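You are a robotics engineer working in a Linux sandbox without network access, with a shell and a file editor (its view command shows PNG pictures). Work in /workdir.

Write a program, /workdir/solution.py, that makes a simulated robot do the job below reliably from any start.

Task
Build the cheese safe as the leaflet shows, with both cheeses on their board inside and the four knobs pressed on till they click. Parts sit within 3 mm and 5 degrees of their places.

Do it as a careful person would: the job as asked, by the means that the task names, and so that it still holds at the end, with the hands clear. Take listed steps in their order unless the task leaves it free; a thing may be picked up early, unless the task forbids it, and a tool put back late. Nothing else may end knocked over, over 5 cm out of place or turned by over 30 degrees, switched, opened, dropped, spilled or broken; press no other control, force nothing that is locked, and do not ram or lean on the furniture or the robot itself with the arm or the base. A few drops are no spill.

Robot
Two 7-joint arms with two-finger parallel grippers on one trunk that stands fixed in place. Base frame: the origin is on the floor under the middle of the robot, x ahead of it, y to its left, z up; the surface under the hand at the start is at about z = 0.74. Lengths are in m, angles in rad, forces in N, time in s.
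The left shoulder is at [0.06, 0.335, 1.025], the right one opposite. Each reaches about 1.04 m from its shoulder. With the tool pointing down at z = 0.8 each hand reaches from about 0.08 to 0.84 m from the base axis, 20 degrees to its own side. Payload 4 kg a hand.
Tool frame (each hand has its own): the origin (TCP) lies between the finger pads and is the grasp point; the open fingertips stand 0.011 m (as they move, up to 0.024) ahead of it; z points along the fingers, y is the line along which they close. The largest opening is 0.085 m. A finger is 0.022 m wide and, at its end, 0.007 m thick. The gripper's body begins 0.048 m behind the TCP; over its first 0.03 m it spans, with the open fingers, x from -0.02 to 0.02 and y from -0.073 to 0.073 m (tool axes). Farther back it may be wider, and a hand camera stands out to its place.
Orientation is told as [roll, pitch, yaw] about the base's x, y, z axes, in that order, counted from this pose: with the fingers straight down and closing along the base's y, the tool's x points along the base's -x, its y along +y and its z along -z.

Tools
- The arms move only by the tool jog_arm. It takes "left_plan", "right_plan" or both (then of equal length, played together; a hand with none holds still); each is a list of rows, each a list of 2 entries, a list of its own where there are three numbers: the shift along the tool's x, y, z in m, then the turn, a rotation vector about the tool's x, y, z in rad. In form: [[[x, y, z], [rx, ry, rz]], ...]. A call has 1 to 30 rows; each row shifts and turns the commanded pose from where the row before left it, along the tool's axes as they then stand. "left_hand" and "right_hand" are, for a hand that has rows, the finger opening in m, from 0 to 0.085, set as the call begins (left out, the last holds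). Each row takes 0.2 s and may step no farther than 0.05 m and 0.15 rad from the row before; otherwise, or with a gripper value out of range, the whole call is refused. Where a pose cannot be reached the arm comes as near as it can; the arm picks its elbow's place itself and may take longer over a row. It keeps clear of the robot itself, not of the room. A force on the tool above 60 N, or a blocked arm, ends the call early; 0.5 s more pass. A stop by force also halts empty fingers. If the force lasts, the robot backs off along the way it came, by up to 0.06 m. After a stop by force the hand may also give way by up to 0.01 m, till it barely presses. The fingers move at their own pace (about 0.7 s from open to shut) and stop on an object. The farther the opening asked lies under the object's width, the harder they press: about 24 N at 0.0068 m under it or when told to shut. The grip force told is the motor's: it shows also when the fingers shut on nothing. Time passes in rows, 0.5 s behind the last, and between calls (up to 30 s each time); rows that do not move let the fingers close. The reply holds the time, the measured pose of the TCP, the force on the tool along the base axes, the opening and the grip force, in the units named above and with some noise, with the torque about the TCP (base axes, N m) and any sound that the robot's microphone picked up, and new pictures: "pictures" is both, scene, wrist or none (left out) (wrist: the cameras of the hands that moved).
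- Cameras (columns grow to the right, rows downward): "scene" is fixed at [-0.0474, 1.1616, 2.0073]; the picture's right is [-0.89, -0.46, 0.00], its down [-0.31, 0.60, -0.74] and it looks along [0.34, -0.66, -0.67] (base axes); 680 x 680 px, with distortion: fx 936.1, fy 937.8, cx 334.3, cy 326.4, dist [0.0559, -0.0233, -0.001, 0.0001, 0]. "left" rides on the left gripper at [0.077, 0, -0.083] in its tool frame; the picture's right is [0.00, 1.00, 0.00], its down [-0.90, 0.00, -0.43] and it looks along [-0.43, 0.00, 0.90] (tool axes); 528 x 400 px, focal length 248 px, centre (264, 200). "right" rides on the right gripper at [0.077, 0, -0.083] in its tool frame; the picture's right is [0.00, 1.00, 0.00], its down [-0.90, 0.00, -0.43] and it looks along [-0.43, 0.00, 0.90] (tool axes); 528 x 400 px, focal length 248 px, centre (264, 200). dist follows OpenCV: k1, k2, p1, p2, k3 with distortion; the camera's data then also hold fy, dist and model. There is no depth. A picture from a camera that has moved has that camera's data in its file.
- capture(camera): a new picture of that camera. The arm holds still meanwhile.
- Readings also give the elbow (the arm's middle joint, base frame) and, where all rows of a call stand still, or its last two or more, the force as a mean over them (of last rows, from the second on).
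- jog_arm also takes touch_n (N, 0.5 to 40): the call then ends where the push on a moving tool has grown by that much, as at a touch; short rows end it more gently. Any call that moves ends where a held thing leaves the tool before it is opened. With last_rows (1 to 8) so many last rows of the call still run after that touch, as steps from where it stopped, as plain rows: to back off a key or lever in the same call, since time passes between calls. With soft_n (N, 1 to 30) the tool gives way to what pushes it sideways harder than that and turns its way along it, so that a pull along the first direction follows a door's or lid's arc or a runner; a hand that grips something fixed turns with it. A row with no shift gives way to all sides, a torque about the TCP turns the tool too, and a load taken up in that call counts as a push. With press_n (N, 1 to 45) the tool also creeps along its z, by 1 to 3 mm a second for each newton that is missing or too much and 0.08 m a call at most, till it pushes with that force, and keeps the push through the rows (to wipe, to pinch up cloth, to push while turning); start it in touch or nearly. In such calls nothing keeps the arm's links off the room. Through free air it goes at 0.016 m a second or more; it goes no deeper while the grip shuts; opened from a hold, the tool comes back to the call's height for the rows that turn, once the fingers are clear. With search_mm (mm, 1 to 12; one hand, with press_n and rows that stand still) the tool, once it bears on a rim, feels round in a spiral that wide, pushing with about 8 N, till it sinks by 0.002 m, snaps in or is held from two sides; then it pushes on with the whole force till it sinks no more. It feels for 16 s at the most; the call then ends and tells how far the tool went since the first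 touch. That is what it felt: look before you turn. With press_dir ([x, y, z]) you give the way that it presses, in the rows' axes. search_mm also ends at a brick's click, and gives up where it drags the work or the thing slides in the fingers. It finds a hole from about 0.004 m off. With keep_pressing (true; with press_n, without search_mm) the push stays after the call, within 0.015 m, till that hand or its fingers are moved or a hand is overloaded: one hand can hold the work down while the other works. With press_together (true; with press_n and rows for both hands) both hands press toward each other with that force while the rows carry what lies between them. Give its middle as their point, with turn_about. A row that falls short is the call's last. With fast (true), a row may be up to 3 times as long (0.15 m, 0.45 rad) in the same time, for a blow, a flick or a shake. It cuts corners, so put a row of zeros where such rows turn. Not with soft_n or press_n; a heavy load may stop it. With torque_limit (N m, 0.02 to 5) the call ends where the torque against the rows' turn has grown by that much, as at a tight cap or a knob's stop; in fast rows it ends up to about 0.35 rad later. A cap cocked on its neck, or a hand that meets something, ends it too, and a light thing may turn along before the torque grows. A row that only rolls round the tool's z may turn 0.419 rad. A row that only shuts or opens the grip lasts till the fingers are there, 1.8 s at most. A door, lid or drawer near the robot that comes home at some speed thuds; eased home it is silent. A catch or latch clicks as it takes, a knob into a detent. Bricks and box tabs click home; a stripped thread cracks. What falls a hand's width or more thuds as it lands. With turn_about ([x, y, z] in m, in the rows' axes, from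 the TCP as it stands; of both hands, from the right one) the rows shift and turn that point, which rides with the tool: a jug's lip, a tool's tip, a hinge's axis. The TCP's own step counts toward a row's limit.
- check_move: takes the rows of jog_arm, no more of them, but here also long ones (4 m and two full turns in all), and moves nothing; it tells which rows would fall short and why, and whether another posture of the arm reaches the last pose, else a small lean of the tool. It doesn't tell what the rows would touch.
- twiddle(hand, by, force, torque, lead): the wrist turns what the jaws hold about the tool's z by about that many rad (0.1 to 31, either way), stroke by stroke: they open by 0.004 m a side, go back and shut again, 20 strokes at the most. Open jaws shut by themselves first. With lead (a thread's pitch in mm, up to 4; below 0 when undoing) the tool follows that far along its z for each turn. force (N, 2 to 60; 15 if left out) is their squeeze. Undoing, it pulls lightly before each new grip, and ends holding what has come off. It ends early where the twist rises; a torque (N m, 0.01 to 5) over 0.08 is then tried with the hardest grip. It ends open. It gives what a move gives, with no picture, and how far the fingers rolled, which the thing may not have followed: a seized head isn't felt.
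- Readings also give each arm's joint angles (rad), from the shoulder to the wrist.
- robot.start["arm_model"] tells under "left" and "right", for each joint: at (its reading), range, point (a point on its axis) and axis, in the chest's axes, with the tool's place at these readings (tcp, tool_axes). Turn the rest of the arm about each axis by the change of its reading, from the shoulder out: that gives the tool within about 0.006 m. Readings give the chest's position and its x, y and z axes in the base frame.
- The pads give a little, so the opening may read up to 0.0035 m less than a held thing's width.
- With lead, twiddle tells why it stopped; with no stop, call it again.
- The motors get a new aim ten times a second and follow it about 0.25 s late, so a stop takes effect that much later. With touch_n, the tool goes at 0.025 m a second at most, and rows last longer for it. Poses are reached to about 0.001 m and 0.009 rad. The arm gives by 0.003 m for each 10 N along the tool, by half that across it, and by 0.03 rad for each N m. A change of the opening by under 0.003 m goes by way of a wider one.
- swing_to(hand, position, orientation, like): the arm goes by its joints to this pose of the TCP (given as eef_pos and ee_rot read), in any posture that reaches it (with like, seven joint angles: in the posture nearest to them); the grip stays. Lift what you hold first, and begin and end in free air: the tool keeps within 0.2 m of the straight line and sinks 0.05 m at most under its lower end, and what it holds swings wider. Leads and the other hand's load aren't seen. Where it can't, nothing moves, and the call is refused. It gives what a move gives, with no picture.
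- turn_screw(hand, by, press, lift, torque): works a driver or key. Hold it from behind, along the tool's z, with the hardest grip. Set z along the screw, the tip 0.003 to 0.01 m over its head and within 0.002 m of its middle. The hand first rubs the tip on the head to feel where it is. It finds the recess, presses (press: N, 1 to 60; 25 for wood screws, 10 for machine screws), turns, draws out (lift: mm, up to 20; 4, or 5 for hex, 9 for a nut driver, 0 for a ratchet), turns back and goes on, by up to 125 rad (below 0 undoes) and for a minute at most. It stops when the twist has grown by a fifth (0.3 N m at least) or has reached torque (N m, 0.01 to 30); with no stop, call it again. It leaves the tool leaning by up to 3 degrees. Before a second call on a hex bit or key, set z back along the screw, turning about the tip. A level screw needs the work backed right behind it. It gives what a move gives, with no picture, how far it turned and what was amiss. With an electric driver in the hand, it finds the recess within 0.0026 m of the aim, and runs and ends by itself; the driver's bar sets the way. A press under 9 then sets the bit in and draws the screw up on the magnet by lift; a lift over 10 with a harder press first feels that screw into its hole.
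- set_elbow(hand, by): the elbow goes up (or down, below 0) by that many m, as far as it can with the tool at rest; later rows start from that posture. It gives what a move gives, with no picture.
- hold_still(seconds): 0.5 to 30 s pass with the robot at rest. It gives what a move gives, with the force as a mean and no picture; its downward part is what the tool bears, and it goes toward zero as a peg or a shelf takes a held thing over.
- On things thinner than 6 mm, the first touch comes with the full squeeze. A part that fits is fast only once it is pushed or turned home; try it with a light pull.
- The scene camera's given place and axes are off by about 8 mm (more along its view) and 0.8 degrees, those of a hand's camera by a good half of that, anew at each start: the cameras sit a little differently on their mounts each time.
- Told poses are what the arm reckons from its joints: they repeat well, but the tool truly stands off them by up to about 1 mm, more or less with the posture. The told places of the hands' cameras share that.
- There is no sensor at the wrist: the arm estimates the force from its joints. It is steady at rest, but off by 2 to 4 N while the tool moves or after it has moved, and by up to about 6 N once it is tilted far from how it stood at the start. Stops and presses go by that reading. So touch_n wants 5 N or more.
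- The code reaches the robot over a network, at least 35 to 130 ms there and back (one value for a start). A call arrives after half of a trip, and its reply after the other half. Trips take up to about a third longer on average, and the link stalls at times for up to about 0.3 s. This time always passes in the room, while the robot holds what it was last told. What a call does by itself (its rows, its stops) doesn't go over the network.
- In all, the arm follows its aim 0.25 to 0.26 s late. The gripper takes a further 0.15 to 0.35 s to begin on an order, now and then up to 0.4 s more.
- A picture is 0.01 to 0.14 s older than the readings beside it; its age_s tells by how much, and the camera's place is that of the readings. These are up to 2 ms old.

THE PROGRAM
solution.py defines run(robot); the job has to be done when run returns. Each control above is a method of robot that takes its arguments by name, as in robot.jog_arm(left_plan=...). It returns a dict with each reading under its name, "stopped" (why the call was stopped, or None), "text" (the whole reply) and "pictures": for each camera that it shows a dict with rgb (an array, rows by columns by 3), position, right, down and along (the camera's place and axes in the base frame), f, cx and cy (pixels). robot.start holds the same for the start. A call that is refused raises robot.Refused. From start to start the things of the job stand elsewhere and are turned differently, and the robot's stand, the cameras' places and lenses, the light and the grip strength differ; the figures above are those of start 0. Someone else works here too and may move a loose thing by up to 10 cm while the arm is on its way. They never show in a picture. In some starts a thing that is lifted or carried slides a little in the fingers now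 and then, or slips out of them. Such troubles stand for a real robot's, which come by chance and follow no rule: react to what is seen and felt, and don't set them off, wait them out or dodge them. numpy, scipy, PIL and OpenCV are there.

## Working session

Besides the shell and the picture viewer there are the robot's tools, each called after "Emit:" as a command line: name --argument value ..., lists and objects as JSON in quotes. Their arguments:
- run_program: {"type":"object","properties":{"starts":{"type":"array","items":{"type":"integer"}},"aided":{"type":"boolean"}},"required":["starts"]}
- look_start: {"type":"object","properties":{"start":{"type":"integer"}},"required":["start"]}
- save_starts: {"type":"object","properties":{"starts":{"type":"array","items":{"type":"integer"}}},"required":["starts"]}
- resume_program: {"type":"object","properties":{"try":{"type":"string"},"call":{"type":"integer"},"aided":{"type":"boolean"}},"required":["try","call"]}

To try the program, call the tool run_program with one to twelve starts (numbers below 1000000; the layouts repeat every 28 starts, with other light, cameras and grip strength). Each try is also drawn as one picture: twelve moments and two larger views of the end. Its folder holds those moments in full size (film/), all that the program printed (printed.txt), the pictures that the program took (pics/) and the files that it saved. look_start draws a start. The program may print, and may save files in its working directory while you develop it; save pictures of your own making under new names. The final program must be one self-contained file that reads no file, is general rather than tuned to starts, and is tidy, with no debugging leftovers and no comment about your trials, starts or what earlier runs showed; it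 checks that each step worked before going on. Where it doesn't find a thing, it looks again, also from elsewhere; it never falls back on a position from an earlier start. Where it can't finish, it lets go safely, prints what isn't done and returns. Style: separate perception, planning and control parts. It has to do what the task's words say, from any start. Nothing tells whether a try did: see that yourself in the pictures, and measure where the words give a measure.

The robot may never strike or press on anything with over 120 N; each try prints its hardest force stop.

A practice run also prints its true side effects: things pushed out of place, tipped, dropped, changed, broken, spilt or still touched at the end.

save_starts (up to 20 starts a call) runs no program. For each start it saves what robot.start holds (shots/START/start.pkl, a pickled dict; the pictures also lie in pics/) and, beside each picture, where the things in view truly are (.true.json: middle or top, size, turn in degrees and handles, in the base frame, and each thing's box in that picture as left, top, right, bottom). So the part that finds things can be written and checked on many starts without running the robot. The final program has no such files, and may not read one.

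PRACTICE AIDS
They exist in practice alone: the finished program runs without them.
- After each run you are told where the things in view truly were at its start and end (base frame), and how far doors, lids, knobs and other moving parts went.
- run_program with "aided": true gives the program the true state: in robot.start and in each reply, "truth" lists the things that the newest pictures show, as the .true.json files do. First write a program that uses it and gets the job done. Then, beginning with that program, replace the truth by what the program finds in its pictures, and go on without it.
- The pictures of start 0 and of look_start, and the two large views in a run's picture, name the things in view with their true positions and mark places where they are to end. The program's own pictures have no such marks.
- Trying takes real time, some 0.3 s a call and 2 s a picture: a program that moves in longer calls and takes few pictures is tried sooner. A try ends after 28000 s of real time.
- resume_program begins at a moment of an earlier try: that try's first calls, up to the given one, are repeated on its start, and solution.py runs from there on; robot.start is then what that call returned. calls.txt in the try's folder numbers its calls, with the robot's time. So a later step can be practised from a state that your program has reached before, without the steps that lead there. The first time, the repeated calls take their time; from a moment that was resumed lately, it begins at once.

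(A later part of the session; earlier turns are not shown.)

```bash
cd /workdir/dev; cat src/40_linkage.py src/45_planner.py
```

```text
# ======================================================================================
# Planning
# ======================================================================================

class Linkage:
    """The joints of one arm: where they put the tool, and which angles reach a pose."""

    REACH = 0.726
    WRIST = 0.31
    BENT = np.array([0, 0.6, 0, 1.3, 0, 1.2, 0])
    ELBOW_UP = np.array([1, 1, 0, 1, 1, 1, 1])

    def __init__(self, model, chest):
        self.rest = np.array(model["at"])
        self.low, self.high = np.array(model["range"]).T
        self.points = apply(chest, model["point"])
        self.axes = unit(np.array(model["axis"]) @ chest[:3, :3].T)
        self.tool = chest @ pose(model["tcp"], turn(turn_vector(np.array(model["tool_axes"]).T)))
        self.shoulder = self.points[1]

    def forward(self, angles):
        """The tool's pose and its Jacobian."""
        rotation, shift, axes, points = np.eye(3), np.zeros(3), [], []
        for axis, point, change in zip(self.axes, self.points, angles - self.rest):
            axes.append(rotation @ axis)
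            points.append(rotation @ point + shift)
            rotation = rotation @ turn(axis * change)
            shift = points[-1] - rotation @ point
        tool = pose(shift, rotation) @ self.tool
        return tool, np.vstack([np.cross(axes, tool[:3, 3] - points).T, np.transpose(axes)])

    def solve(self, target, angles, joints=np.ones(7)):
        """The angles nearest to the given ones that reach the target, or None."""
        for _ in range(40):
            tool, jacobian = self.forward(angles)
            error = np.r_[target[:3, 3] - tool[:3, 3], turn_vector(target[:3, :3] @ tool[:3, :3].T)]
            if np.abs(error).max() < 1e-3:
                return angles
            jacobian = jacobian * joints
            step = jacobian.T @ np.linalg.solve(jacobian @ jacobian.T + 1e-5 * np.eye(6), error)
            angles = angles + step * min(1, 0.5 / np.abs(step).max())
        return None

    def allows(self, angles):
        margin = np.array([0.1, 0.1, 0.1, 0.02, 0.1, 0.08, 0.15])
        return angles is not None and np.all((angles > self.low + margin) & (angles < self.high - margin))

    def follows(self, path, angles):
        """Whether the joints stay in their ranges along a path."""
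        for target in path:
            angles = self.solve(target, angles)
            if angles is None or np.any((angles < self.low + 0.015) | (angles > self.high - 0.015)):
                return False
        return True

    def posture(self, target):
        """The elbow-up angles that reach the target, or None."""
        angles = self.BENT.copy()
        angles[0] = (self.bearing(target) - self.bearing(self.forward(angles)[0])) * self.axes[0, 2]
        tool, jacobian = self.forward(angles)
        angles[6] = wrapped(yaw_of(target @ inverse(tool))) * np.sign(jacobian[5, 6])
        angles = self.solve(target, angles, self.ELBOW_UP)
        return wrapped(angles) if angles is not None and self.allows(wrapped(angles)) else None

    def stretch(self, tool):
        """From the shoulder to the wrist."""
        return tool[..., :3, 3] - self.WRIST * tool[..., :3, 2] - self.shoulder

    def bearing(self, tool):
        stretch = self.stretch(tool)
        return np.arctan2(stretch[..., 1], stretch[..., 0])

    def eased(self, tool):
        """The pose, leaned about its TCP as little as it takes to come within reach."""
        for _ in range(60):
            stretch = self.stretch(tool)
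            if np.linalg.norm(stretch) <= self.REACH:
                break
            tool = turned(tool, unit(np.cross(tool[:3, 2], stretch)) * DEG, tool[:3, 3])
        return tool


@dataclass(eq=False)
class Grip:
    """Where the point between the pads sits in a thing's frame, and how wide the thing is there."""
    pads: np.ndarray
    width: float
    opening: float
    cost: float

    @cached_property
    def tool(self):
        return self.pads @ pose((10 * MM - fingertip(self.width)) * Z)


@dataclass(eq=False)
class Handling:
    """How a kind of thing is gripped and how it goes into its seat; the measures are in mm."""
    heights: tuple
    widths: tuple
    spare: float
    depth: float
    forward: float = 0
    steepest: float = 60
    lean: float = 0

    @cached_property
    def grips(self):
        """Grips at headings spread evenly round the thing; the shallow ones and those that hide its foot cost more."""
        grips = []
        for (index, width), pitch, height in itertools.product(enumerate(self.widths), range(-40, 61, 5), self.heights):
            heading = 2 * np.pi * index / len(self.widths)
            pads = hand_pose(turn(heading * Z) @ (self.forward * MM, 0, height * MM), heading, pitch * DEG)
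            cost = max(pitch - self.steepest, 0) / 20 + 0.2 * self.heights.index(height)
            grips.append(Grip(pads, width * MM, (width + self.spare) * MM, cost))
        return grips


HANDLING = {
    "board": Handling(heights=(22, 26), widths=(44, 14) * 2, spare=24, depth=5),
    "cheese": Handling(heights=(13.5, 17), widths=(44.5,) * 24, spare=22, depth=0),
    "post": Handling(heights=(78, 88), widths=(22,) * 4, spare=14, depth=TENON, steepest=15),
    "short panel": Handling(heights=(68, 80), widths=(6, 6), spare=16, depth=90, steepest=5, lean=13 * DEG),
    "long panel": Handling(heights=(68, 80), widths=(6, 6), spare=16, depth=90, forward=24, steepest=5, lean=13 * DEG),
    "roof": Handling(heights=(25, 32), widths=(32,) * 24, spare=24, depth=21),
    "knob": Handling(heights=(14, 18), widths=(23,) * 24, spare=22, depth=12),
}


@dataclass(eq=False)
class Seat:
    """A place for a part: its pose on the carrier (or on the table), and the seats whose parts guide it there."""
    name: str
    carrier: Thing
    offset: np.ndarray
    guides: tuple = ()
    part: Thing = None
    done: bool = False
    clicked: bool = False

    @classmethod
    def of(cls, thing):
        """The place where a thing is now."""
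        return cls(thing.name, thing.holder, inverse(thing.holder.pose) @ thing.pose if thing.holder else thing.pose)

    @property
    def drawn(self):
        """The pose for the part, as the leaflet draws it."""
        return self.carrier.pose @ self.offset if self.carrier else self.offset

    @property
    def goal(self):
        """The pose for the part, after where its guides really stand."""
        goal, guides = self.drawn, [guide for guide in self.guides if guide.part]
        if not guides:
            return goal
        tops = [guide.part.shape.size[2] * Z for guide in guides]
        meant = np.array([apply(guide.drawn, top) @ (1, 1j, 0) for guide, top in zip(guides, tops)])
        found = np.array([apply(guide.part.pose, top) @ (1, 1j, 0) for guide, top in zip(guides, tops)])
        yaw = np.angle(np.vdot(meant - meant.mean(), found - found.mean()))
        shift = found.mean() - meant.mean()
        return shifted(turned(goal, yaw * Z, goal[:3, 3]), (shift.real, shift.imag, 0))

    @property
    def filled(self):
        """Whether its part is where it belongs."""
        if self.part is None:
            return False
        error = inverse(self.goal) @ self.part.pose
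        turn_error = abs(yaw_of(error)) if self.part.shape.symmetry else 0
        centre = self.part.shape.centre
        return np.linalg.norm(apply(error, centre) - centre) < 2.5 * MM and max(tilt_of(error), turn_error) < 4 * DEG

    @property
    def hover(self):
        """How far above its goal the part is clear of all that it has to pass."""
        return (HANDLING[self.name].depth + (29 if "panel" in self.name else 15)) * MM


def leaflet_steps(base):
    """The seats of each step on the leaflet; within a step, the farthest comes first."""
    def seat(name, x, y, z, yaw=0.0, guides=()):
        return Seat(name, base, upright(x * MM, y * MM, z * MM, yaw), tuple(guides))

    def panel(name, index):
        ends = posts[index - 1], posts[index]
        return seat(name, *(CORNERS[index - 1] + CORNERS[index]) / 2, BASE_TOP, (index + 1) * np.pi / 2, ends)

    eaves = BASE_TOP - TENON + POST_TOP
    board = [seat("board", 0, 0, BASE_TOP)]
    cheeses = [seat("cheese", x, 0, BASE_TOP + 8, guides=board) for x in (-34, 34)]
    posts = [seat("post", *at, BASE_TOP - TENON, index * np.pi / 2) for index, at in enumerate(CORNERS)]
    knobs = [seat("knob", *at, eaves + PLATE, guides=[post]) for at, post in zip(CORNERS, posts)]
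    steps = [board, cheeses, posts, [panel("short panel", 0), panel("short panel", 2)],
             [panel("long panel", 1), panel("long panel", 3)], [seat("roof", 0, 0, eaves, guides=posts)], knobs]
    return [sorted(step, key=lambda seat: -seat.drawn[0, 3]) for step in steps]


def likenesses(shape):
    """The turns about its axis that leave a thing as it was."""
    return [upright(yaw=yaw) for yaw in np.linspace(0, 2 * np.pi, shape.symmetry or 24, endpoint=False)]


@dataclass
class Transfer:
    """Which arm takes which thing by which grip, and how the thing is turned in its goal."""
    cost: float
    arm: "Arm"
    thing: Thing
    grip: Grip
    likeness: np.ndarray
    skew: float = 0.0


class Load(NamedTuple):
    """A thing in the hand, its pose in the tool frame and its width between the pads."""
    thing: Thing
    hold: np.ndarray
    width: float


class Planner:
    """Chooses grips and paths among the things on the bench."""

    DRAW = 25 * MM

    def __init__(self, bench):
        self.bench = bench

    def room(self, tools, opening, points, load=None):
        """The least distance that the hand, and the load in it, keep from the points and from the table."""
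        bodies = [(hand_boxes(opening), np.eye(4))] + ([(load.thing.shape.boxes, load.hold)] if load else [])
        room = 0.05
        for tool, (boxes, frame) in itertools.product(tools, bodies):
            room = box_distance(boxes, apply(inverse(tool @ frame), points), max(room, MM))
            if room < 0:
                break
        return room

    def strain(self, linkage, tools, rise, lean=0.0):
        """How awkward each of some poses is, coming straight down by rise; endless where it is out of reach."""
        tools = np.asarray(tools)
        stretch = linkage.stretch(tools)
        over = np.maximum(np.linalg.norm(stretch, axis=-1), np.linalg.norm(stretch + rise * Z, axis=-1)) - linkage.REACH
        wrist = wrapped(np.arctan2(tools[..., 1, 0], tools[..., 0, 0]) - linkage.bearing(tools))
        tilt = np.arccos(np.clip(-tools[..., 2, 2], -1, 1))
        cost = tilt ** 2 + 0.01 * wrist ** 2 + 3 * np.maximum(over + 0.015, 0) + 15 * np.maximum(over, 0)
        return np.where((over <= lean * linkage.WRIST) & (tilt < 65 * DEG), cost, np.inf)

    def crowding(self, linkage, tool, opening, rise, close, others):
        """A cost for how near the hand comes to things on its way down to a pose; endless where it can't go."""
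        if linkage.posture(linkage.eased(tool)) is None or linkage.posture(linkage.eased(shifted(tool, rise * Z))) is None:
            return np.inf
        tools = [linkage.eased(shifted(tool, height * Z)) for height in (0, 0.012, 0.025, 0.05, 0.08, 0.12, 0.17)]
        corners = np.vstack([box_corners(box) for box in hand_boxes(opening)])
        if apply(tools[0], corners)[:, 2].min() < self.bench.height + MM or self.room(tools[:3], opening, close) < MM:
            return np.inf
        room = self.room(tools, opening, others)
        return np.inf if room < 2 * MM else max(12 * MM - room, 0) ** 2 * 4e3

    def transfer(self, arms, things, seat, hover=None):
        """The easiest way to bring one of the things, which are alike, to the seat; None if there is none."""
        goal, hover = seat.goal, seat.hover if hover is None else hover
        handling, turns = HANDLING[seat.name], likenesses(things[0].shape)
        grips = np.array([grip.tool for grip in handling.grips])
        options = []
        for arm in arms:
            setting = self.strain(arm.linkage, (goal @ turns)[:, None] @ grips, hover)
            for thing in things:
                taking = self.strain(arm.linkage, thing.pose @ grips, self.DRAW, handling.lean)
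                costs = setting + taking + [grip.cost for grip in handling.grips]
                options += [Transfer(costs[row, column], arm, thing, handling.grips[column], turns[row])
                            for row, column in np.argwhere(np.isfinite(costs))]
        skins, known, best = {thing: thing.skin for thing in self.bench.things}, {}, None

        def crowding(option, place, rise, holder):
            tool = place @ option.grip.tool
            key = option.arm, option.thing, tuple(tool[:3].round(3).ravel() + 0)
            if key not in known:
                close = np.vstack([apply(place, option.thing.shape.skin), *([skins[holder]] if holder else [])])
                others = np.vstack([skin for thing, skin in skins.items() if thing not in (option.thing, holder)])
                known[key] = self.crowding(option.arm.linkage, tool, option.grip.opening, rise, close, others)
            return known[key]

        for option in sorted(options, key=lambda option: option.cost):
            if best and option.cost >= best.cost:
                break
            option.cost += crowding(option, option.thing.pose, self.DRAW, option.thing.holder)
            if np.isfinite(option.cost):
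                option.cost += crowding(option, goal @ option.likeness, hover, seat.carrier)
            if option.cost < (best.cost if best else np.inf):
                best = option
        return best

    def route(self, linkage, angles, start, end, opening, load=None):
        """A path that rises and crosses over all things on the way, and one that comes down to the end; or None."""
        things = self.bench.besides(load and load.thing)
        points = np.vstack([thing.skin for thing in things])
        lowest = max(start[2, 3], end[2, 3])
        if not load and gap(start, end)[0] > 0.1:
            lowest = max(lowest, *[thing.skin[:, 2].max() + 0.05 for thing in things if thing.shape is not LEAFLET])
        least = yaw_of(end @ inverse(start))
        for spin, height in itertools.product((least, least - np.copysign(2 * np.pi, least)), lowest + np.arange(14) * 0.02):
            first, last = (shifted(tool, (height - tool[2, 3]) * Z) for tool in (start, end))
            unspun = turned(last, -spin * Z, last[:3, 3])
            count = int(max(gap(first, last)[0] / 0.03, (abs(spin) + gap(first, unspun)[1]) / 0.13)) + 1
            across = [between(first, unspun, share) for share in np.linspace(0, 1, count + 1)]
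            across = [linkage.eased(turned(tool, spin * Z * index / count, tool[:3, 3])) for index, tool in enumerate(across)]
            ends = self.room([start, end], opening, points, load)
            if self.room(across, opening, points, load) < min(0.02, ends - MM):
                continue
            up, down = ([linkage.eased(tool) for tool in stepped(leg, 0.04, 0.13)] for leg in ([start, first], [last, end]))
            if linkage.follows(up + across[1:] + down, angles):
                return up + across[1:], down
        return None

    def lookouts(self, arms, point):
        """Poses from which a hand camera shows the table round a point from several sides, each with its arm."""
        points = np.vstack([thing.skin for thing in self.bench.things])
        for heading in np.array([0, 100, -100]) * DEG:
            tool = hand_pose((*point[:2], self.bench.height + 0.25), heading) @ pose(-0.06 * X)
            arm = min(arms, key=lambda arm: np.linalg.norm(arm.linkage.stretch(tool)))
            tool = arm.linkage.eased(tool)
            if arm.linkage.posture(tool) is not None and self.room([tool], 0.085, points) > 0.03:
                yield arm, tool

    def shifts(self, carrier, longest):
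        """The shifts by which a thing can slide over the table without meeting another, the shortest first."""
        points = np.vstack([thing.skin for thing in self.bench.besides(*self.bench.family(carrier))])

        def leeway(shift):
            place = shifted(carrier.pose, shift)
            corners = apply(place, box_corners(carrier.shape.boxes[0]))
            return min(box_distance(carrier.shape.boxes, apply(inverse(place), points)), *map(self.bench.margin, corners))

        least = min(12 * MM, leeway(0 * X) - MM)
        directions = [turn(angle * DEG * Z) @ X for angle in range(0, 360, 15)]
        for length in np.linspace(0, longest, round(longest / 0.01) + 1)[1:]:
            directions = [direction for direction in directions if leeway(length * direction) > least]
            yield from (length * direction for direction in directions)

    def base_shift(self, arms, base, seats):
        """How to slide the base so that the arms can fill all the seats; no shift where they can as it stands."""
        tools = [(seat.drawn @ likenesses(self.bench.named(seat.name)[0].shape))[:, None]
                 @ np.array([grip.tool for grip in HANDLING[seat.name].grips]) for seat in seats]

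        def hardest(shift):
            return max(min(self.strain(arm.linkage, pose(shift) @ poses, seat.hover).min() for arm in arms)
                       for seat, poses in zip(seats, tools))

        if hardest(0 * X) < 0.45:
            return 0 * X
        nearer = [shift for shift in self.shifts(base, 0.16) if shift[0] < 0]
        return min([0 * X, *nearer], key=lambda shift: min(hardest(shift), 9) + 2 * np.linalg.norm(shift))

    def way_clearing(self, arms, things, seat, racks):
        """A rack and a small shift of it after which one of the things can be brought to the seat; or None."""
        best, cost = None, np.inf
        for rack in racks:
            if min(np.linalg.norm(thing.centre - rack.centre) for thing in things) > 0.3:
                continue
            for shift in [shift for shift in self.shifts(rack, 0.044) if np.linalg.norm(shift) > 0.04]:
                self.bench.move(rack, pose(shift))
                transfer = self.transfer(arms, things, seat)
                self.bench.move(rack, pose(-shift))
                if transfer and transfer.cost < cost:
                    best, cost = (rack, shift), transfer.cost
        return best
```

```bash
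cd /workdir/dev; cat src/50_control.py src/60_job.py
```

```text
# ======================================================================================
# Control
# ======================================================================================

class Arm:
    """One arm: its readings, its camera, and the motions that it makes."""

    DOWN = np.diag([-1.0, 1, -1])

    def __init__(self, robot, side):
        start = robot.start
        self.robot, self.side, self.outward = robot, side, 1 if side == "left" else -1
        self.linkage = Linkage(start["arm_model"][side], pose(start["chest position"], np.array(start["chest axes"]).T))
        self.camera, self.sounds = Camera(), []
        self.read(start)
        self.aim = self.tool

    def read(self, reply):
        own = {name.split("_", 1)[1]: value for name, value in reply.items() if name.startswith(self.side + "_")}
        self.tool = pose(own["eef_pos"], Rotation.from_euler("xyz", own["ee_rot"]).as_matrix() @ self.DOWN)
        self.angles, self.force = np.array(own["joint angles"]), np.array(own["force"])
        self.opening, self.squeeze = own["width"], own["finger_force"]
        self.stopped = reply.get("stopped")
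        self.sounds += re.findall(r"\w+", str(reply.get("heard", "")))
        picture = (reply.get("pictures") or {}).get(self.side)
        self.view = picture and View(picture, self.camera, self.tool, self.opening)

    def call(self, name, **arguments):
        try:
            self.read(getattr(self.robot, name)(**arguments))
        except self.robot.Refused as refusal:
            raise Mishap(f"the {self.side} arm refused a move: {refusal}") from refusal

    def swing(self, target):
        """Goes by the joints to a pose in free air, elbow up."""
        self.call("swing_to", hand=self.side, position=target[:3, 3].tolist(), like=self.linkage.posture(target).tolist(),
                  orientation=Rotation.from_matrix(target[:3, :3] @ self.DOWN).as_euler("xyz").tolist())
        self.aim = self.tool if self.stopped else target

    def follow(self, *path, opening=None, pace=0.045, rest=1, look=False, **options):
        """Moves the tool along a path and rests for some rows; tells whether it came to the end."""
        poses = stepped([self.aim, *path], pace, 0.14)
        poses += [(poses or [self.aim])[-1]] * rest
        if opening is not None:
            options[self.side + "_hand"] = float(np.clip(opening, 0, 0.085))
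        while poses:
            part, poses = poses[:30], poses[30:]
            steps = [inverse(a) @ b for a, b in zip([self.aim, *part], part)]
            options[self.side + "_plan"] = [[step[:3, 3].tolist(), turn_vector(step[:3, :3]).tolist()] for step in steps]
            self.call("jog_arm", **options, **({"pictures": "wrist"} if look and not poses else {}))
            self.aim = part[-1]
            if self.stopped or np.any(np.greater(gap(self.tool, self.aim), (6 * MM, 0.04))):
                self.aim = self.tool
                return False
        return True

    def look(self):
        self.follow(look=True)
        return self.view

    def lift(self, height, **options):
        """Goes straight up, or down, leaning only where the reach calls for it."""
        path = stepped([self.aim, shifted(self.aim, height * Z)], 0.02, 1)
        return self.follow(*map(self.linkage.eased, path), **options)

    def holds(self, width):
        """Whether the fingers press on something of about that width."""
        return self.squeeze > 1 and abs(self.opening - width) < min(width / 2, 5 * MM)

    def corrected(self, target):
        """The aim that brings the tool to the target, if the arm stands off its aim as it does now."""
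        return target @ inverse(self.tool) @ self.aim

    def grip_gently(self, width):
        """Closes the fingers on a soft thing in small steps, till they just hold it."""
        for under in np.arange(1.5, 4.5, 0.3) * MM:
            self.follow(opening=width - under, rest=4)
            if self.squeeze > 2.5:
                return

    def press(self, force, **options):
        """Pushes straight down with that force."""
        self.follow(press_n=force, press_dir=(-Z @ self.aim[:3, :3]).tolist(), rest=10, **options)
        self.aim = self.tool


# ======================================================================================
# The job
# ======================================================================================

class Worker:
    """Both arms at the bench: getting about, and finding things."""

    SURVEYS = ((((0.62, 0.06, 1.12), 0, 25), ((0.66, 0.02, 1.04), -90, 10),
                ((0.62, -0.04, 1.02), 90, 10), ((0.56, -0.12, 1.02), -140, 0)),
               (((0.56, 0.22, 1.06), -20, 15), ((0.68, -0.1, 1.04), 10, 20),
                ((0.5, 0.05, 1.04), 140, 0), ((0.46, -0.05, 1.04), -60, 5)))

    def __init__(self, robot):
        self.arms = [Arm(robot, "left"), Arm(robot, "right")]
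        self.bench = Bench()
        self.planner = Planner(self.bench)
        self.load = None

    def rise(self, arm):
        """Takes a hand up into free air."""
        height = self.bench.height + 0.25 - arm.aim[2, 3]
        if height > 5 * MM:
            arm.lift(height, rest=0)

    def park(self, arm):
        place = hand_pose((0.36, arm.outward * 0.56, 1.08), arm.outward * 0.6)
        if gap(arm.tool, place)[0] > 0.02:
            self.rise(arm)
            arm.swing(place)

    def use(self, arm):
        """Makes room for one arm by parking the other."""
        self.arm = arm
        self.park(next(other for other in self.arms if other is not arm))

    def carry(self):
        """Brings the model of the held thing along with the hand, if it is still there."""
        if self.load:
            thing, hold, width = self.load
            thing.pose = self.arm.tool @ hold
            if not self.arm.holds(width):
                self.load = None
                raise Mishap(f"the {thing.name} fell out of the fingers", thing)

    def travel(self, end, opening=None):
        """Goes over all things to a pose, feeling its way down, and looks from there."""
        arm = self.arm
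        route = self.planner.route(arm.linkage, arm.angles, arm.aim, end, round(opening or arm.opening, 3), self.load)
        if not self.load and (route is None or abs(arm.angles[2]) > 0.35):
            self.rise(arm)
            above = shifted(end, max(self.bench.height + 0.25 - end[2, 3], 0) * Z)
            arm.swing(arm.linkage.eased(above))
            route = [], [arm.linkage.eased(tool) for tool in stepped([above, end], 0.04, 1)]
        if route is None:
            raise Mishap("there is no way to carry it there")
        across, down = route
        arrived = arm.follow(*across, opening=opening) and arm.follow(*down, touch_n=12, look=True)
        self.carry()
        if not arrived:
            raise Mishap(f"the {arm.side} arm was stopped on its way")

    def overview(self, survey):
        """Pictures of the whole table, from both hands."""
        views = []
        for arm, middle in zip(self.arms, (0.15, -0.3)):
            self.use(arm)
            self.rise(arm)
            for (x, y, z), heading, pitch in survey:
                arm.swing(hand_pose((x, middle + arm.outward * y, z), arm.outward * heading * DEG, pitch * DEG))
                views.append(arm.look())
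        return views

    def survey(self, study):
        """Has a method of the bench study the whole table, from more sides if it misses something."""
        views = []
        for survey in self.SURVEYS:
            views += self.overview(survey)
            missing = study(views)
            if not missing:
                return
        raise Mishap("not found: " + ", ".join(missing))

    def see(self, thing):
        """Updates a thing, and what it stands in, from the last view, in which it has to be about where it was."""
        if thing.holder:
            self.see(thing.holder)
        found = self.bench.track(thing, [self.arm.view])
        if found.bad:
            raise Mishap(f"the {thing.name} isn't where it was", thing)
        return found

    def search(self, thing):
        """Looks for a thing that has been moved or dropped: from here, from round about, and then everywhere."""
        self.rise(self.arm)
        views = []
        for arm, lookout in self.planner.lookouts(self.arms, thing.centre):
            self.use(arm)
            self.travel(lookout, 0.085)
            views.append(arm.view)
        if not self.bench.refind(thing, views):
            raise Mishap(f"the {thing.name} is lost", "lost")


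class Handler(Worker):
    """Takes things up and puts them into seats."""

    def reach(self, plan):
        """Brings the open fingers round a thing."""
        arm, thing, grip = plan.arm, plan.thing, plan.grip

        def grasp(rise=0.0):
            return arm.linkage.eased(shifted(thing.pose @ grip.tool, rise * Z))

        above = thing.skin[:, 2].max() - (thing.pose @ grip.pads)[2, 3] + 35 * MM
        self.use(arm)
        self.travel(grasp(above), grip.opening)
        for rise, leeway in ((above, 12 * MM), (0, 4 * MM)):
            planned = grasp()
            self.see(thing)
            if gap(planned, grasp())[0] > leeway:
                raise Mishap(f"the {thing.name} has been moved")
            if rise:
                arm.follow(grasp(above - 20 * MM), rest=0)
                if not arm.follow(grasp(), touch_n=10, look=True):
                    raise Mishap(f"the hand met something at the {thing.name}")
        if gap(arm.tool, grasp())[0] > 1.5 * MM:
            arm.follow(arm.corrected(grasp()))

    def take(self, plan):
        """Grips a thing and draws it out of its place."""
        arm, thing, grip = plan.arm, plan.thing, plan.grip
        self.reach(plan)
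        if thing.name == "cheese":
            arm.grip_gently(grip.width)
        else:
            arm.follow(opening=0, rest=6)
        if not arm.holds(grip.width):
            arm.follow(opening=grip.opening, rest=4)
            raise Mishap(f"the fingers missed the {thing.name}", thing)
        drawn = arm.linkage.eased(thing.pose @ grip.tool) @ inverse(grip.tool)
        arm.follow(arm.linkage.eased(shifted(arm.aim, Planner.DRAW * drawn[:3, 2] * np.sign(drawn[2, 2]))), pace=0.008, rest=2)
        if not arm.holds(grip.width):
            arm.lift(0.03, rest=0)
            raise Mishap(f"the {thing.name} slipped out", thing)
        thing.holder, self.load = None, Load(thing, inverse(grip.tool), grip.width)

    def above(self, plan, seat, rise):
        """The tool's pose for the held thing that far above its goal, skewed as planned about the end that is in view."""
        tool = shifted(seat.goal @ plan.likeness @ inverse(self.load.hold), rise * Z)
        return turned(tool, plan.skew * Z, apply(tool, 0.05 * X))

    def see_seat(self, seat):
        if seat.carrier:
            self.see(seat.carrier)
        for guide in seat.guides:
            self.bench.track_guide(guide.part, guide.drawn, self.arm.view)

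    def see_load(self, plan):
        arm, thing = plan.arm, plan.thing
        self.carry()
        if self.bench.track_held(thing, arm.view, arm.tool @ inverse(plan.grip.tool) @ plan.grip.pads).bad:
            raise Mishap(f"the {thing.name} isn't to be made out in the hand")
        self.load = self.load._replace(hold=inverse(arm.tool) @ thing.pose)

    def aim_at(self, plan, seat):
        """Measures the held thing and its seat in one view; gives the tool's pose just above the seat's mouth."""
        self.see_load(plan)
        if seat.name != "roof":
            self.see_seat(seat)
        return self.above(plan, seat, (HANDLING[seat.name].depth + 3) * MM)

    def line_up(self, plan, seat):
        """Carries the held thing to just above the mouth of its seat."""
        arm = plan.arm
        self.travel(self.above(plan, seat, seat.hover))
        target = self.aim_at(plan, seat)
        arm.follow(shifted(target, max(arm.aim[2, 3] - target[2, 3], 0) * Z), target, pace=0.01, look=True)
        target = self.aim_at(plan, seat)
        skin = plan.thing.shape.skin
        foot = apply(self.load.hold, skin[skin[:, 2] < 5 * MM])
        for _ in range(3):
            astray = np.linalg.norm((apply(arm.tool, foot) - apply(target, foot))[:, :2], axis=1).max()
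            if astray < 0.8 * MM and gap(arm.tool, target)[1] < 0.012:
                break
            arm.follow(between(arm.aim, arm.corrected(target), 0.7))

    def still_up(self, seat):
        """How far the held thing is above its goal."""
        self.carry()
        return self.load.thing.pose[2, 3] - seat.goal[2, 3]

    def push(self, seat, force):
        """Lowers the held thing till it bears; tells how far it then is above its goal."""
        self.arm.follow(shifted(self.arm.aim, -(self.still_up(seat) + 6 * MM) * Z), touch_n=force, rest=2)
        return self.still_up(seat)

    def enter_grooves(self, plan):
        """Lowers a panel a little way, and checks that no corner has caught on a post and turned it in the fingers."""
        hold = self.load.hold
        free = self.arm.follow(shifted(self.arm.aim, -12 * MM * Z), touch_n=7, look=True)
        self.see_load(plan)
        if not free or gap(hold, self.load.hold)[1] > 0.03:
            raise Mishap(f"the {plan.thing.name} caught on a post")

    def lower(self, plan, seat):
        """Lowers the held thing into its seat; tells whether it was felt to go all the way."""
        arm, mouth = self.arm, max(HANDLING[seat.name].depth / 2, 3) * MM
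        if seat.name == "cheese":
            arm.follow(shifted(arm.aim, -self.still_up(seat) * Z), touch_n=6)
            return self.still_up(seat) < 3 * MM
        if seat.guides and "panel" in seat.name:
            self.enter_grooves(plan)
        heard = len(arm.sounds)
        if self.push(seat, 7) > mouth and seat.name != "knob":
            arm.press(12, search_mm=4)
        if "snap" not in arm.sounds[heard:] and (seat.name == "knob" or self.still_up(seat) > 3 * MM):
            self.push(seat, 10)
        if self.still_up(seat) > mouth:
            raise Mishap(f"the {seat.name} doesn't go in")
        return self.still_up(seat) < 3 * MM or "snap" in arm.sounds[heard:]

    def insert(self, plan, seat):
        """Brings the held thing into a seat and lets go of it; tells whether it was felt to go all the way."""
        for plan.skew in (0, 0.008, -0.008):
            try:
                self.line_up(plan, seat)
                home = self.lower(plan, seat)
                break
            except Mishap as mishap:
                if not self.load:
                    raise
                print(f"{mishap}; trying again")
                self.arm.lift(max(seat.hover - self.still_up(seat), 5 * MM), pace=0.01)
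                self.carry()
                if mishap.stray:
                    self.arm.lift(0.06, look=True)
                    self.carry()
                    self.bench.refind(mishap.stray, [self.arm.view])
        else:
            raise Mishap(f"the {seat.name} can't be put in")
        plan.thing.pose, plan.thing.holder, seat.part = seat.goal, seat.carrier, plan.thing
        self.let_go(plan)
        return home

    def let_go(self, plan):
        """Opens the fingers, draws them off the thing and looks at it."""
        arm, thing = plan.arm, plan.thing
        arm.follow(opening=plan.grip.opening, rest=5)
        self.load = None
        arm.lift(thing.skin[:, 2].max() - arm.tool[2, 3] + 58 * MM, look=True)

    def put_back(self, plan, origin):
        """Returns the held thing to where it came from, or at least sets it down without a fall."""
        try:
            self.insert(Transfer(0, plan.arm, plan.thing, plan.grip, np.eye(4)), origin)
        except Mishap:
            if not self.load:
                raise
            self.arm.lift(self.bench.height - plan.thing.skin[:, 2].min(), touch_n=6)
            self.carry()
            self.let_go(plan)
            raise Mishap(f"the {plan.thing.name} had to be set down", plan.thing) from None

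    def slide(self, carrier, shift):
        """Slides the base or a rack over the table by a part that sits in it."""
        back = inverse(carrier.pose)
        plans = [self.planner.transfer(self.arms, [part], Seat(part.name, carrier, back @ shifted(part.pose, shift)), 0)
                 for part in self.bench.family(carrier)[1:] if part.name not in ("cheese", "knob")]
        plan = min(filter(None, plans), key=lambda plan: plan.cost, default=None)
        if plan is None:
            raise Mishap(f"the {carrier.name} can't be shifted")
        self.reach(plan)
        plan.arm.follow(opening=0, rest=6)
        goal, rest = carrier.pose[:3, 3] + shift, shift
        for _ in range(3):
            plan.arm.follow(shifted(plan.arm.aim, rest), pace=0.005, look=True)
            self.bench.move(carrier, pose(rest))
            self.see(carrier)
            rest = (goal - carrier.pose[:3, 3]) @ unit(shift) * unit(shift)
            if rest @ unit(shift) < 2 * MM:
                break
        plan.arm.follow(shifted(plan.arm.aim, -3 * MM * unit(shift)))
        self.let_go(plan)
        self.see(plan.thing)


class Builder(Handler):
    """Takes the leaflet's steps one by one, looking before and after each."""

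    TRIES = 6

    def __init__(self, robot):
        super().__init__(robot)
        self.seats = []
        self.shifted_racks = []

    def make_way(self, seat, parts):
        """Slides the base nearer where the arms can't reach all seats, or a rack aside where it bars the way to a part."""
        shift = self.planner.base_shift(self.arms, seat.carrier, [other for other in self.seats if not other.done])
        if shift.any() and self.seats[0].done:
            return self.slide(seat.carrier, shift)
        racks = [rack for rack in self.bench.named("post rack", "panel rack") if rack not in self.shifted_racks]
        clearing = self.planner.way_clearing(self.arms, parts, seat, racks)
        if clearing is None:
            raise Mishap(f"no {seat.name} can be brought to its place")
        self.shifted_racks.append(clearing[0])
        self.slide(*clearing)

    def choose(self, seat):
        """Plans how to fill a seat: with the part that is in it already, or with any loose one."""
        used = [other.part for other in self.seats]
        parts = [seat.part] if seat.part else [thing for thing in self.bench.named(seat.name) if thing not in used]
        while not (plan := self.planner.transfer(self.arms, parts, seat)):
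            self.make_way(seat, parts)
        return plan

    def clicked(self, seat, sounds):
        """Whether a knob is fast, by what was heard meanwhile; a pop that isn't its own puts the other knobs in doubt."""
        fast = seat.clicked
        for sound in sounds:
            if sound == "pop" and not fast:
                for other in self.seats:
                    other.done &= other.name != "knob"
            fast = {"snap": True, "pop": False}.get(sound, fast)
        return fast

    def fill(self, seat):
        """Puts a part into a seat and checks how it sits."""
        plan = self.choose(seat)
        if seat.name == "roof" and not seat.part:
            self.use(plan.arm)
            self.travel(shifted(seat.goal @ plan.likeness @ plan.grip.tool, 24 * MM * Z), plan.grip.opening)
            self.see_seat(seat)
        origin = Seat.of(plan.thing)
        plan.arm.sounds.clear()
        self.take(plan)
        seat.part = None
        try:
            home = self.insert(plan, seat)
        except Mishap:
            if self.load:
                self.put_back(plan, origin)
            raise
        found = self.see(seat.part)
        if not (home and found.good and found.support > (0.5 if seat.name == "cheese" else 0.65) and seat.filled):
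            print(f"looking closer at the {seat.name}")
            self.search(seat.part)
            if not seat.filled:
                raise Mishap(f"the {seat.name} sits off its place", "lost")
        if seat.name == "knob":
            seat.clicked = self.clicked(seat, plan.arm.sounds)
            if not seat.clicked:
                raise Mishap("the knob didn't click")
        seat.done = True

    def work_on(self, seat):
        """Tries to fill a seat, and after each mishap first finds out how things stand."""
        stray = None
        for attempt in range(self.TRIES):
            try:
                if stray:
                    self.search(stray)
                elif attempt in (2, 4):
                    self.survey(self.bench.review)
                if seat is self.seats[1]:
                    self.bring_nearer(seat.carrier)
                return self.fill(seat)
            except Mishap as mishap:
                print(f"{mishap}; trying again")
                stray = mishap.stray
                if stray == "lost":
                    raise
        raise Mishap(f"giving up on a {seat.name}")

    def bring_nearer(self, base):
        shift = self.planner.base_shift(self.arms, base, [seat for seat in self.seats if not seat.done])
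        if shift.any():
            self.slide(base, shift)

    def build(self):
        self.survey(self.bench.discover)
        self.seats = sum(leaflet_steps(self.bench.named("base")[0]), [])
        for _ in range(2 * len(self.seats)):
            seat = next((seat for seat in self.seats if not seat.done), None)
            if seat:
                self.work_on(seat)


def run(robot):
    builder = Builder(robot)
    try:
        builder.build()
    except Mishap as mishap:
        print(mishap)
    for arm in builder.arms:
        builder.park(arm)
    left = [seat.name for seat in builder.seats if not seat.done] if builder.seats else list(HANDLING)
    print("not in place: " + ", ".join(left) if left else "the cheese safe is built")
```

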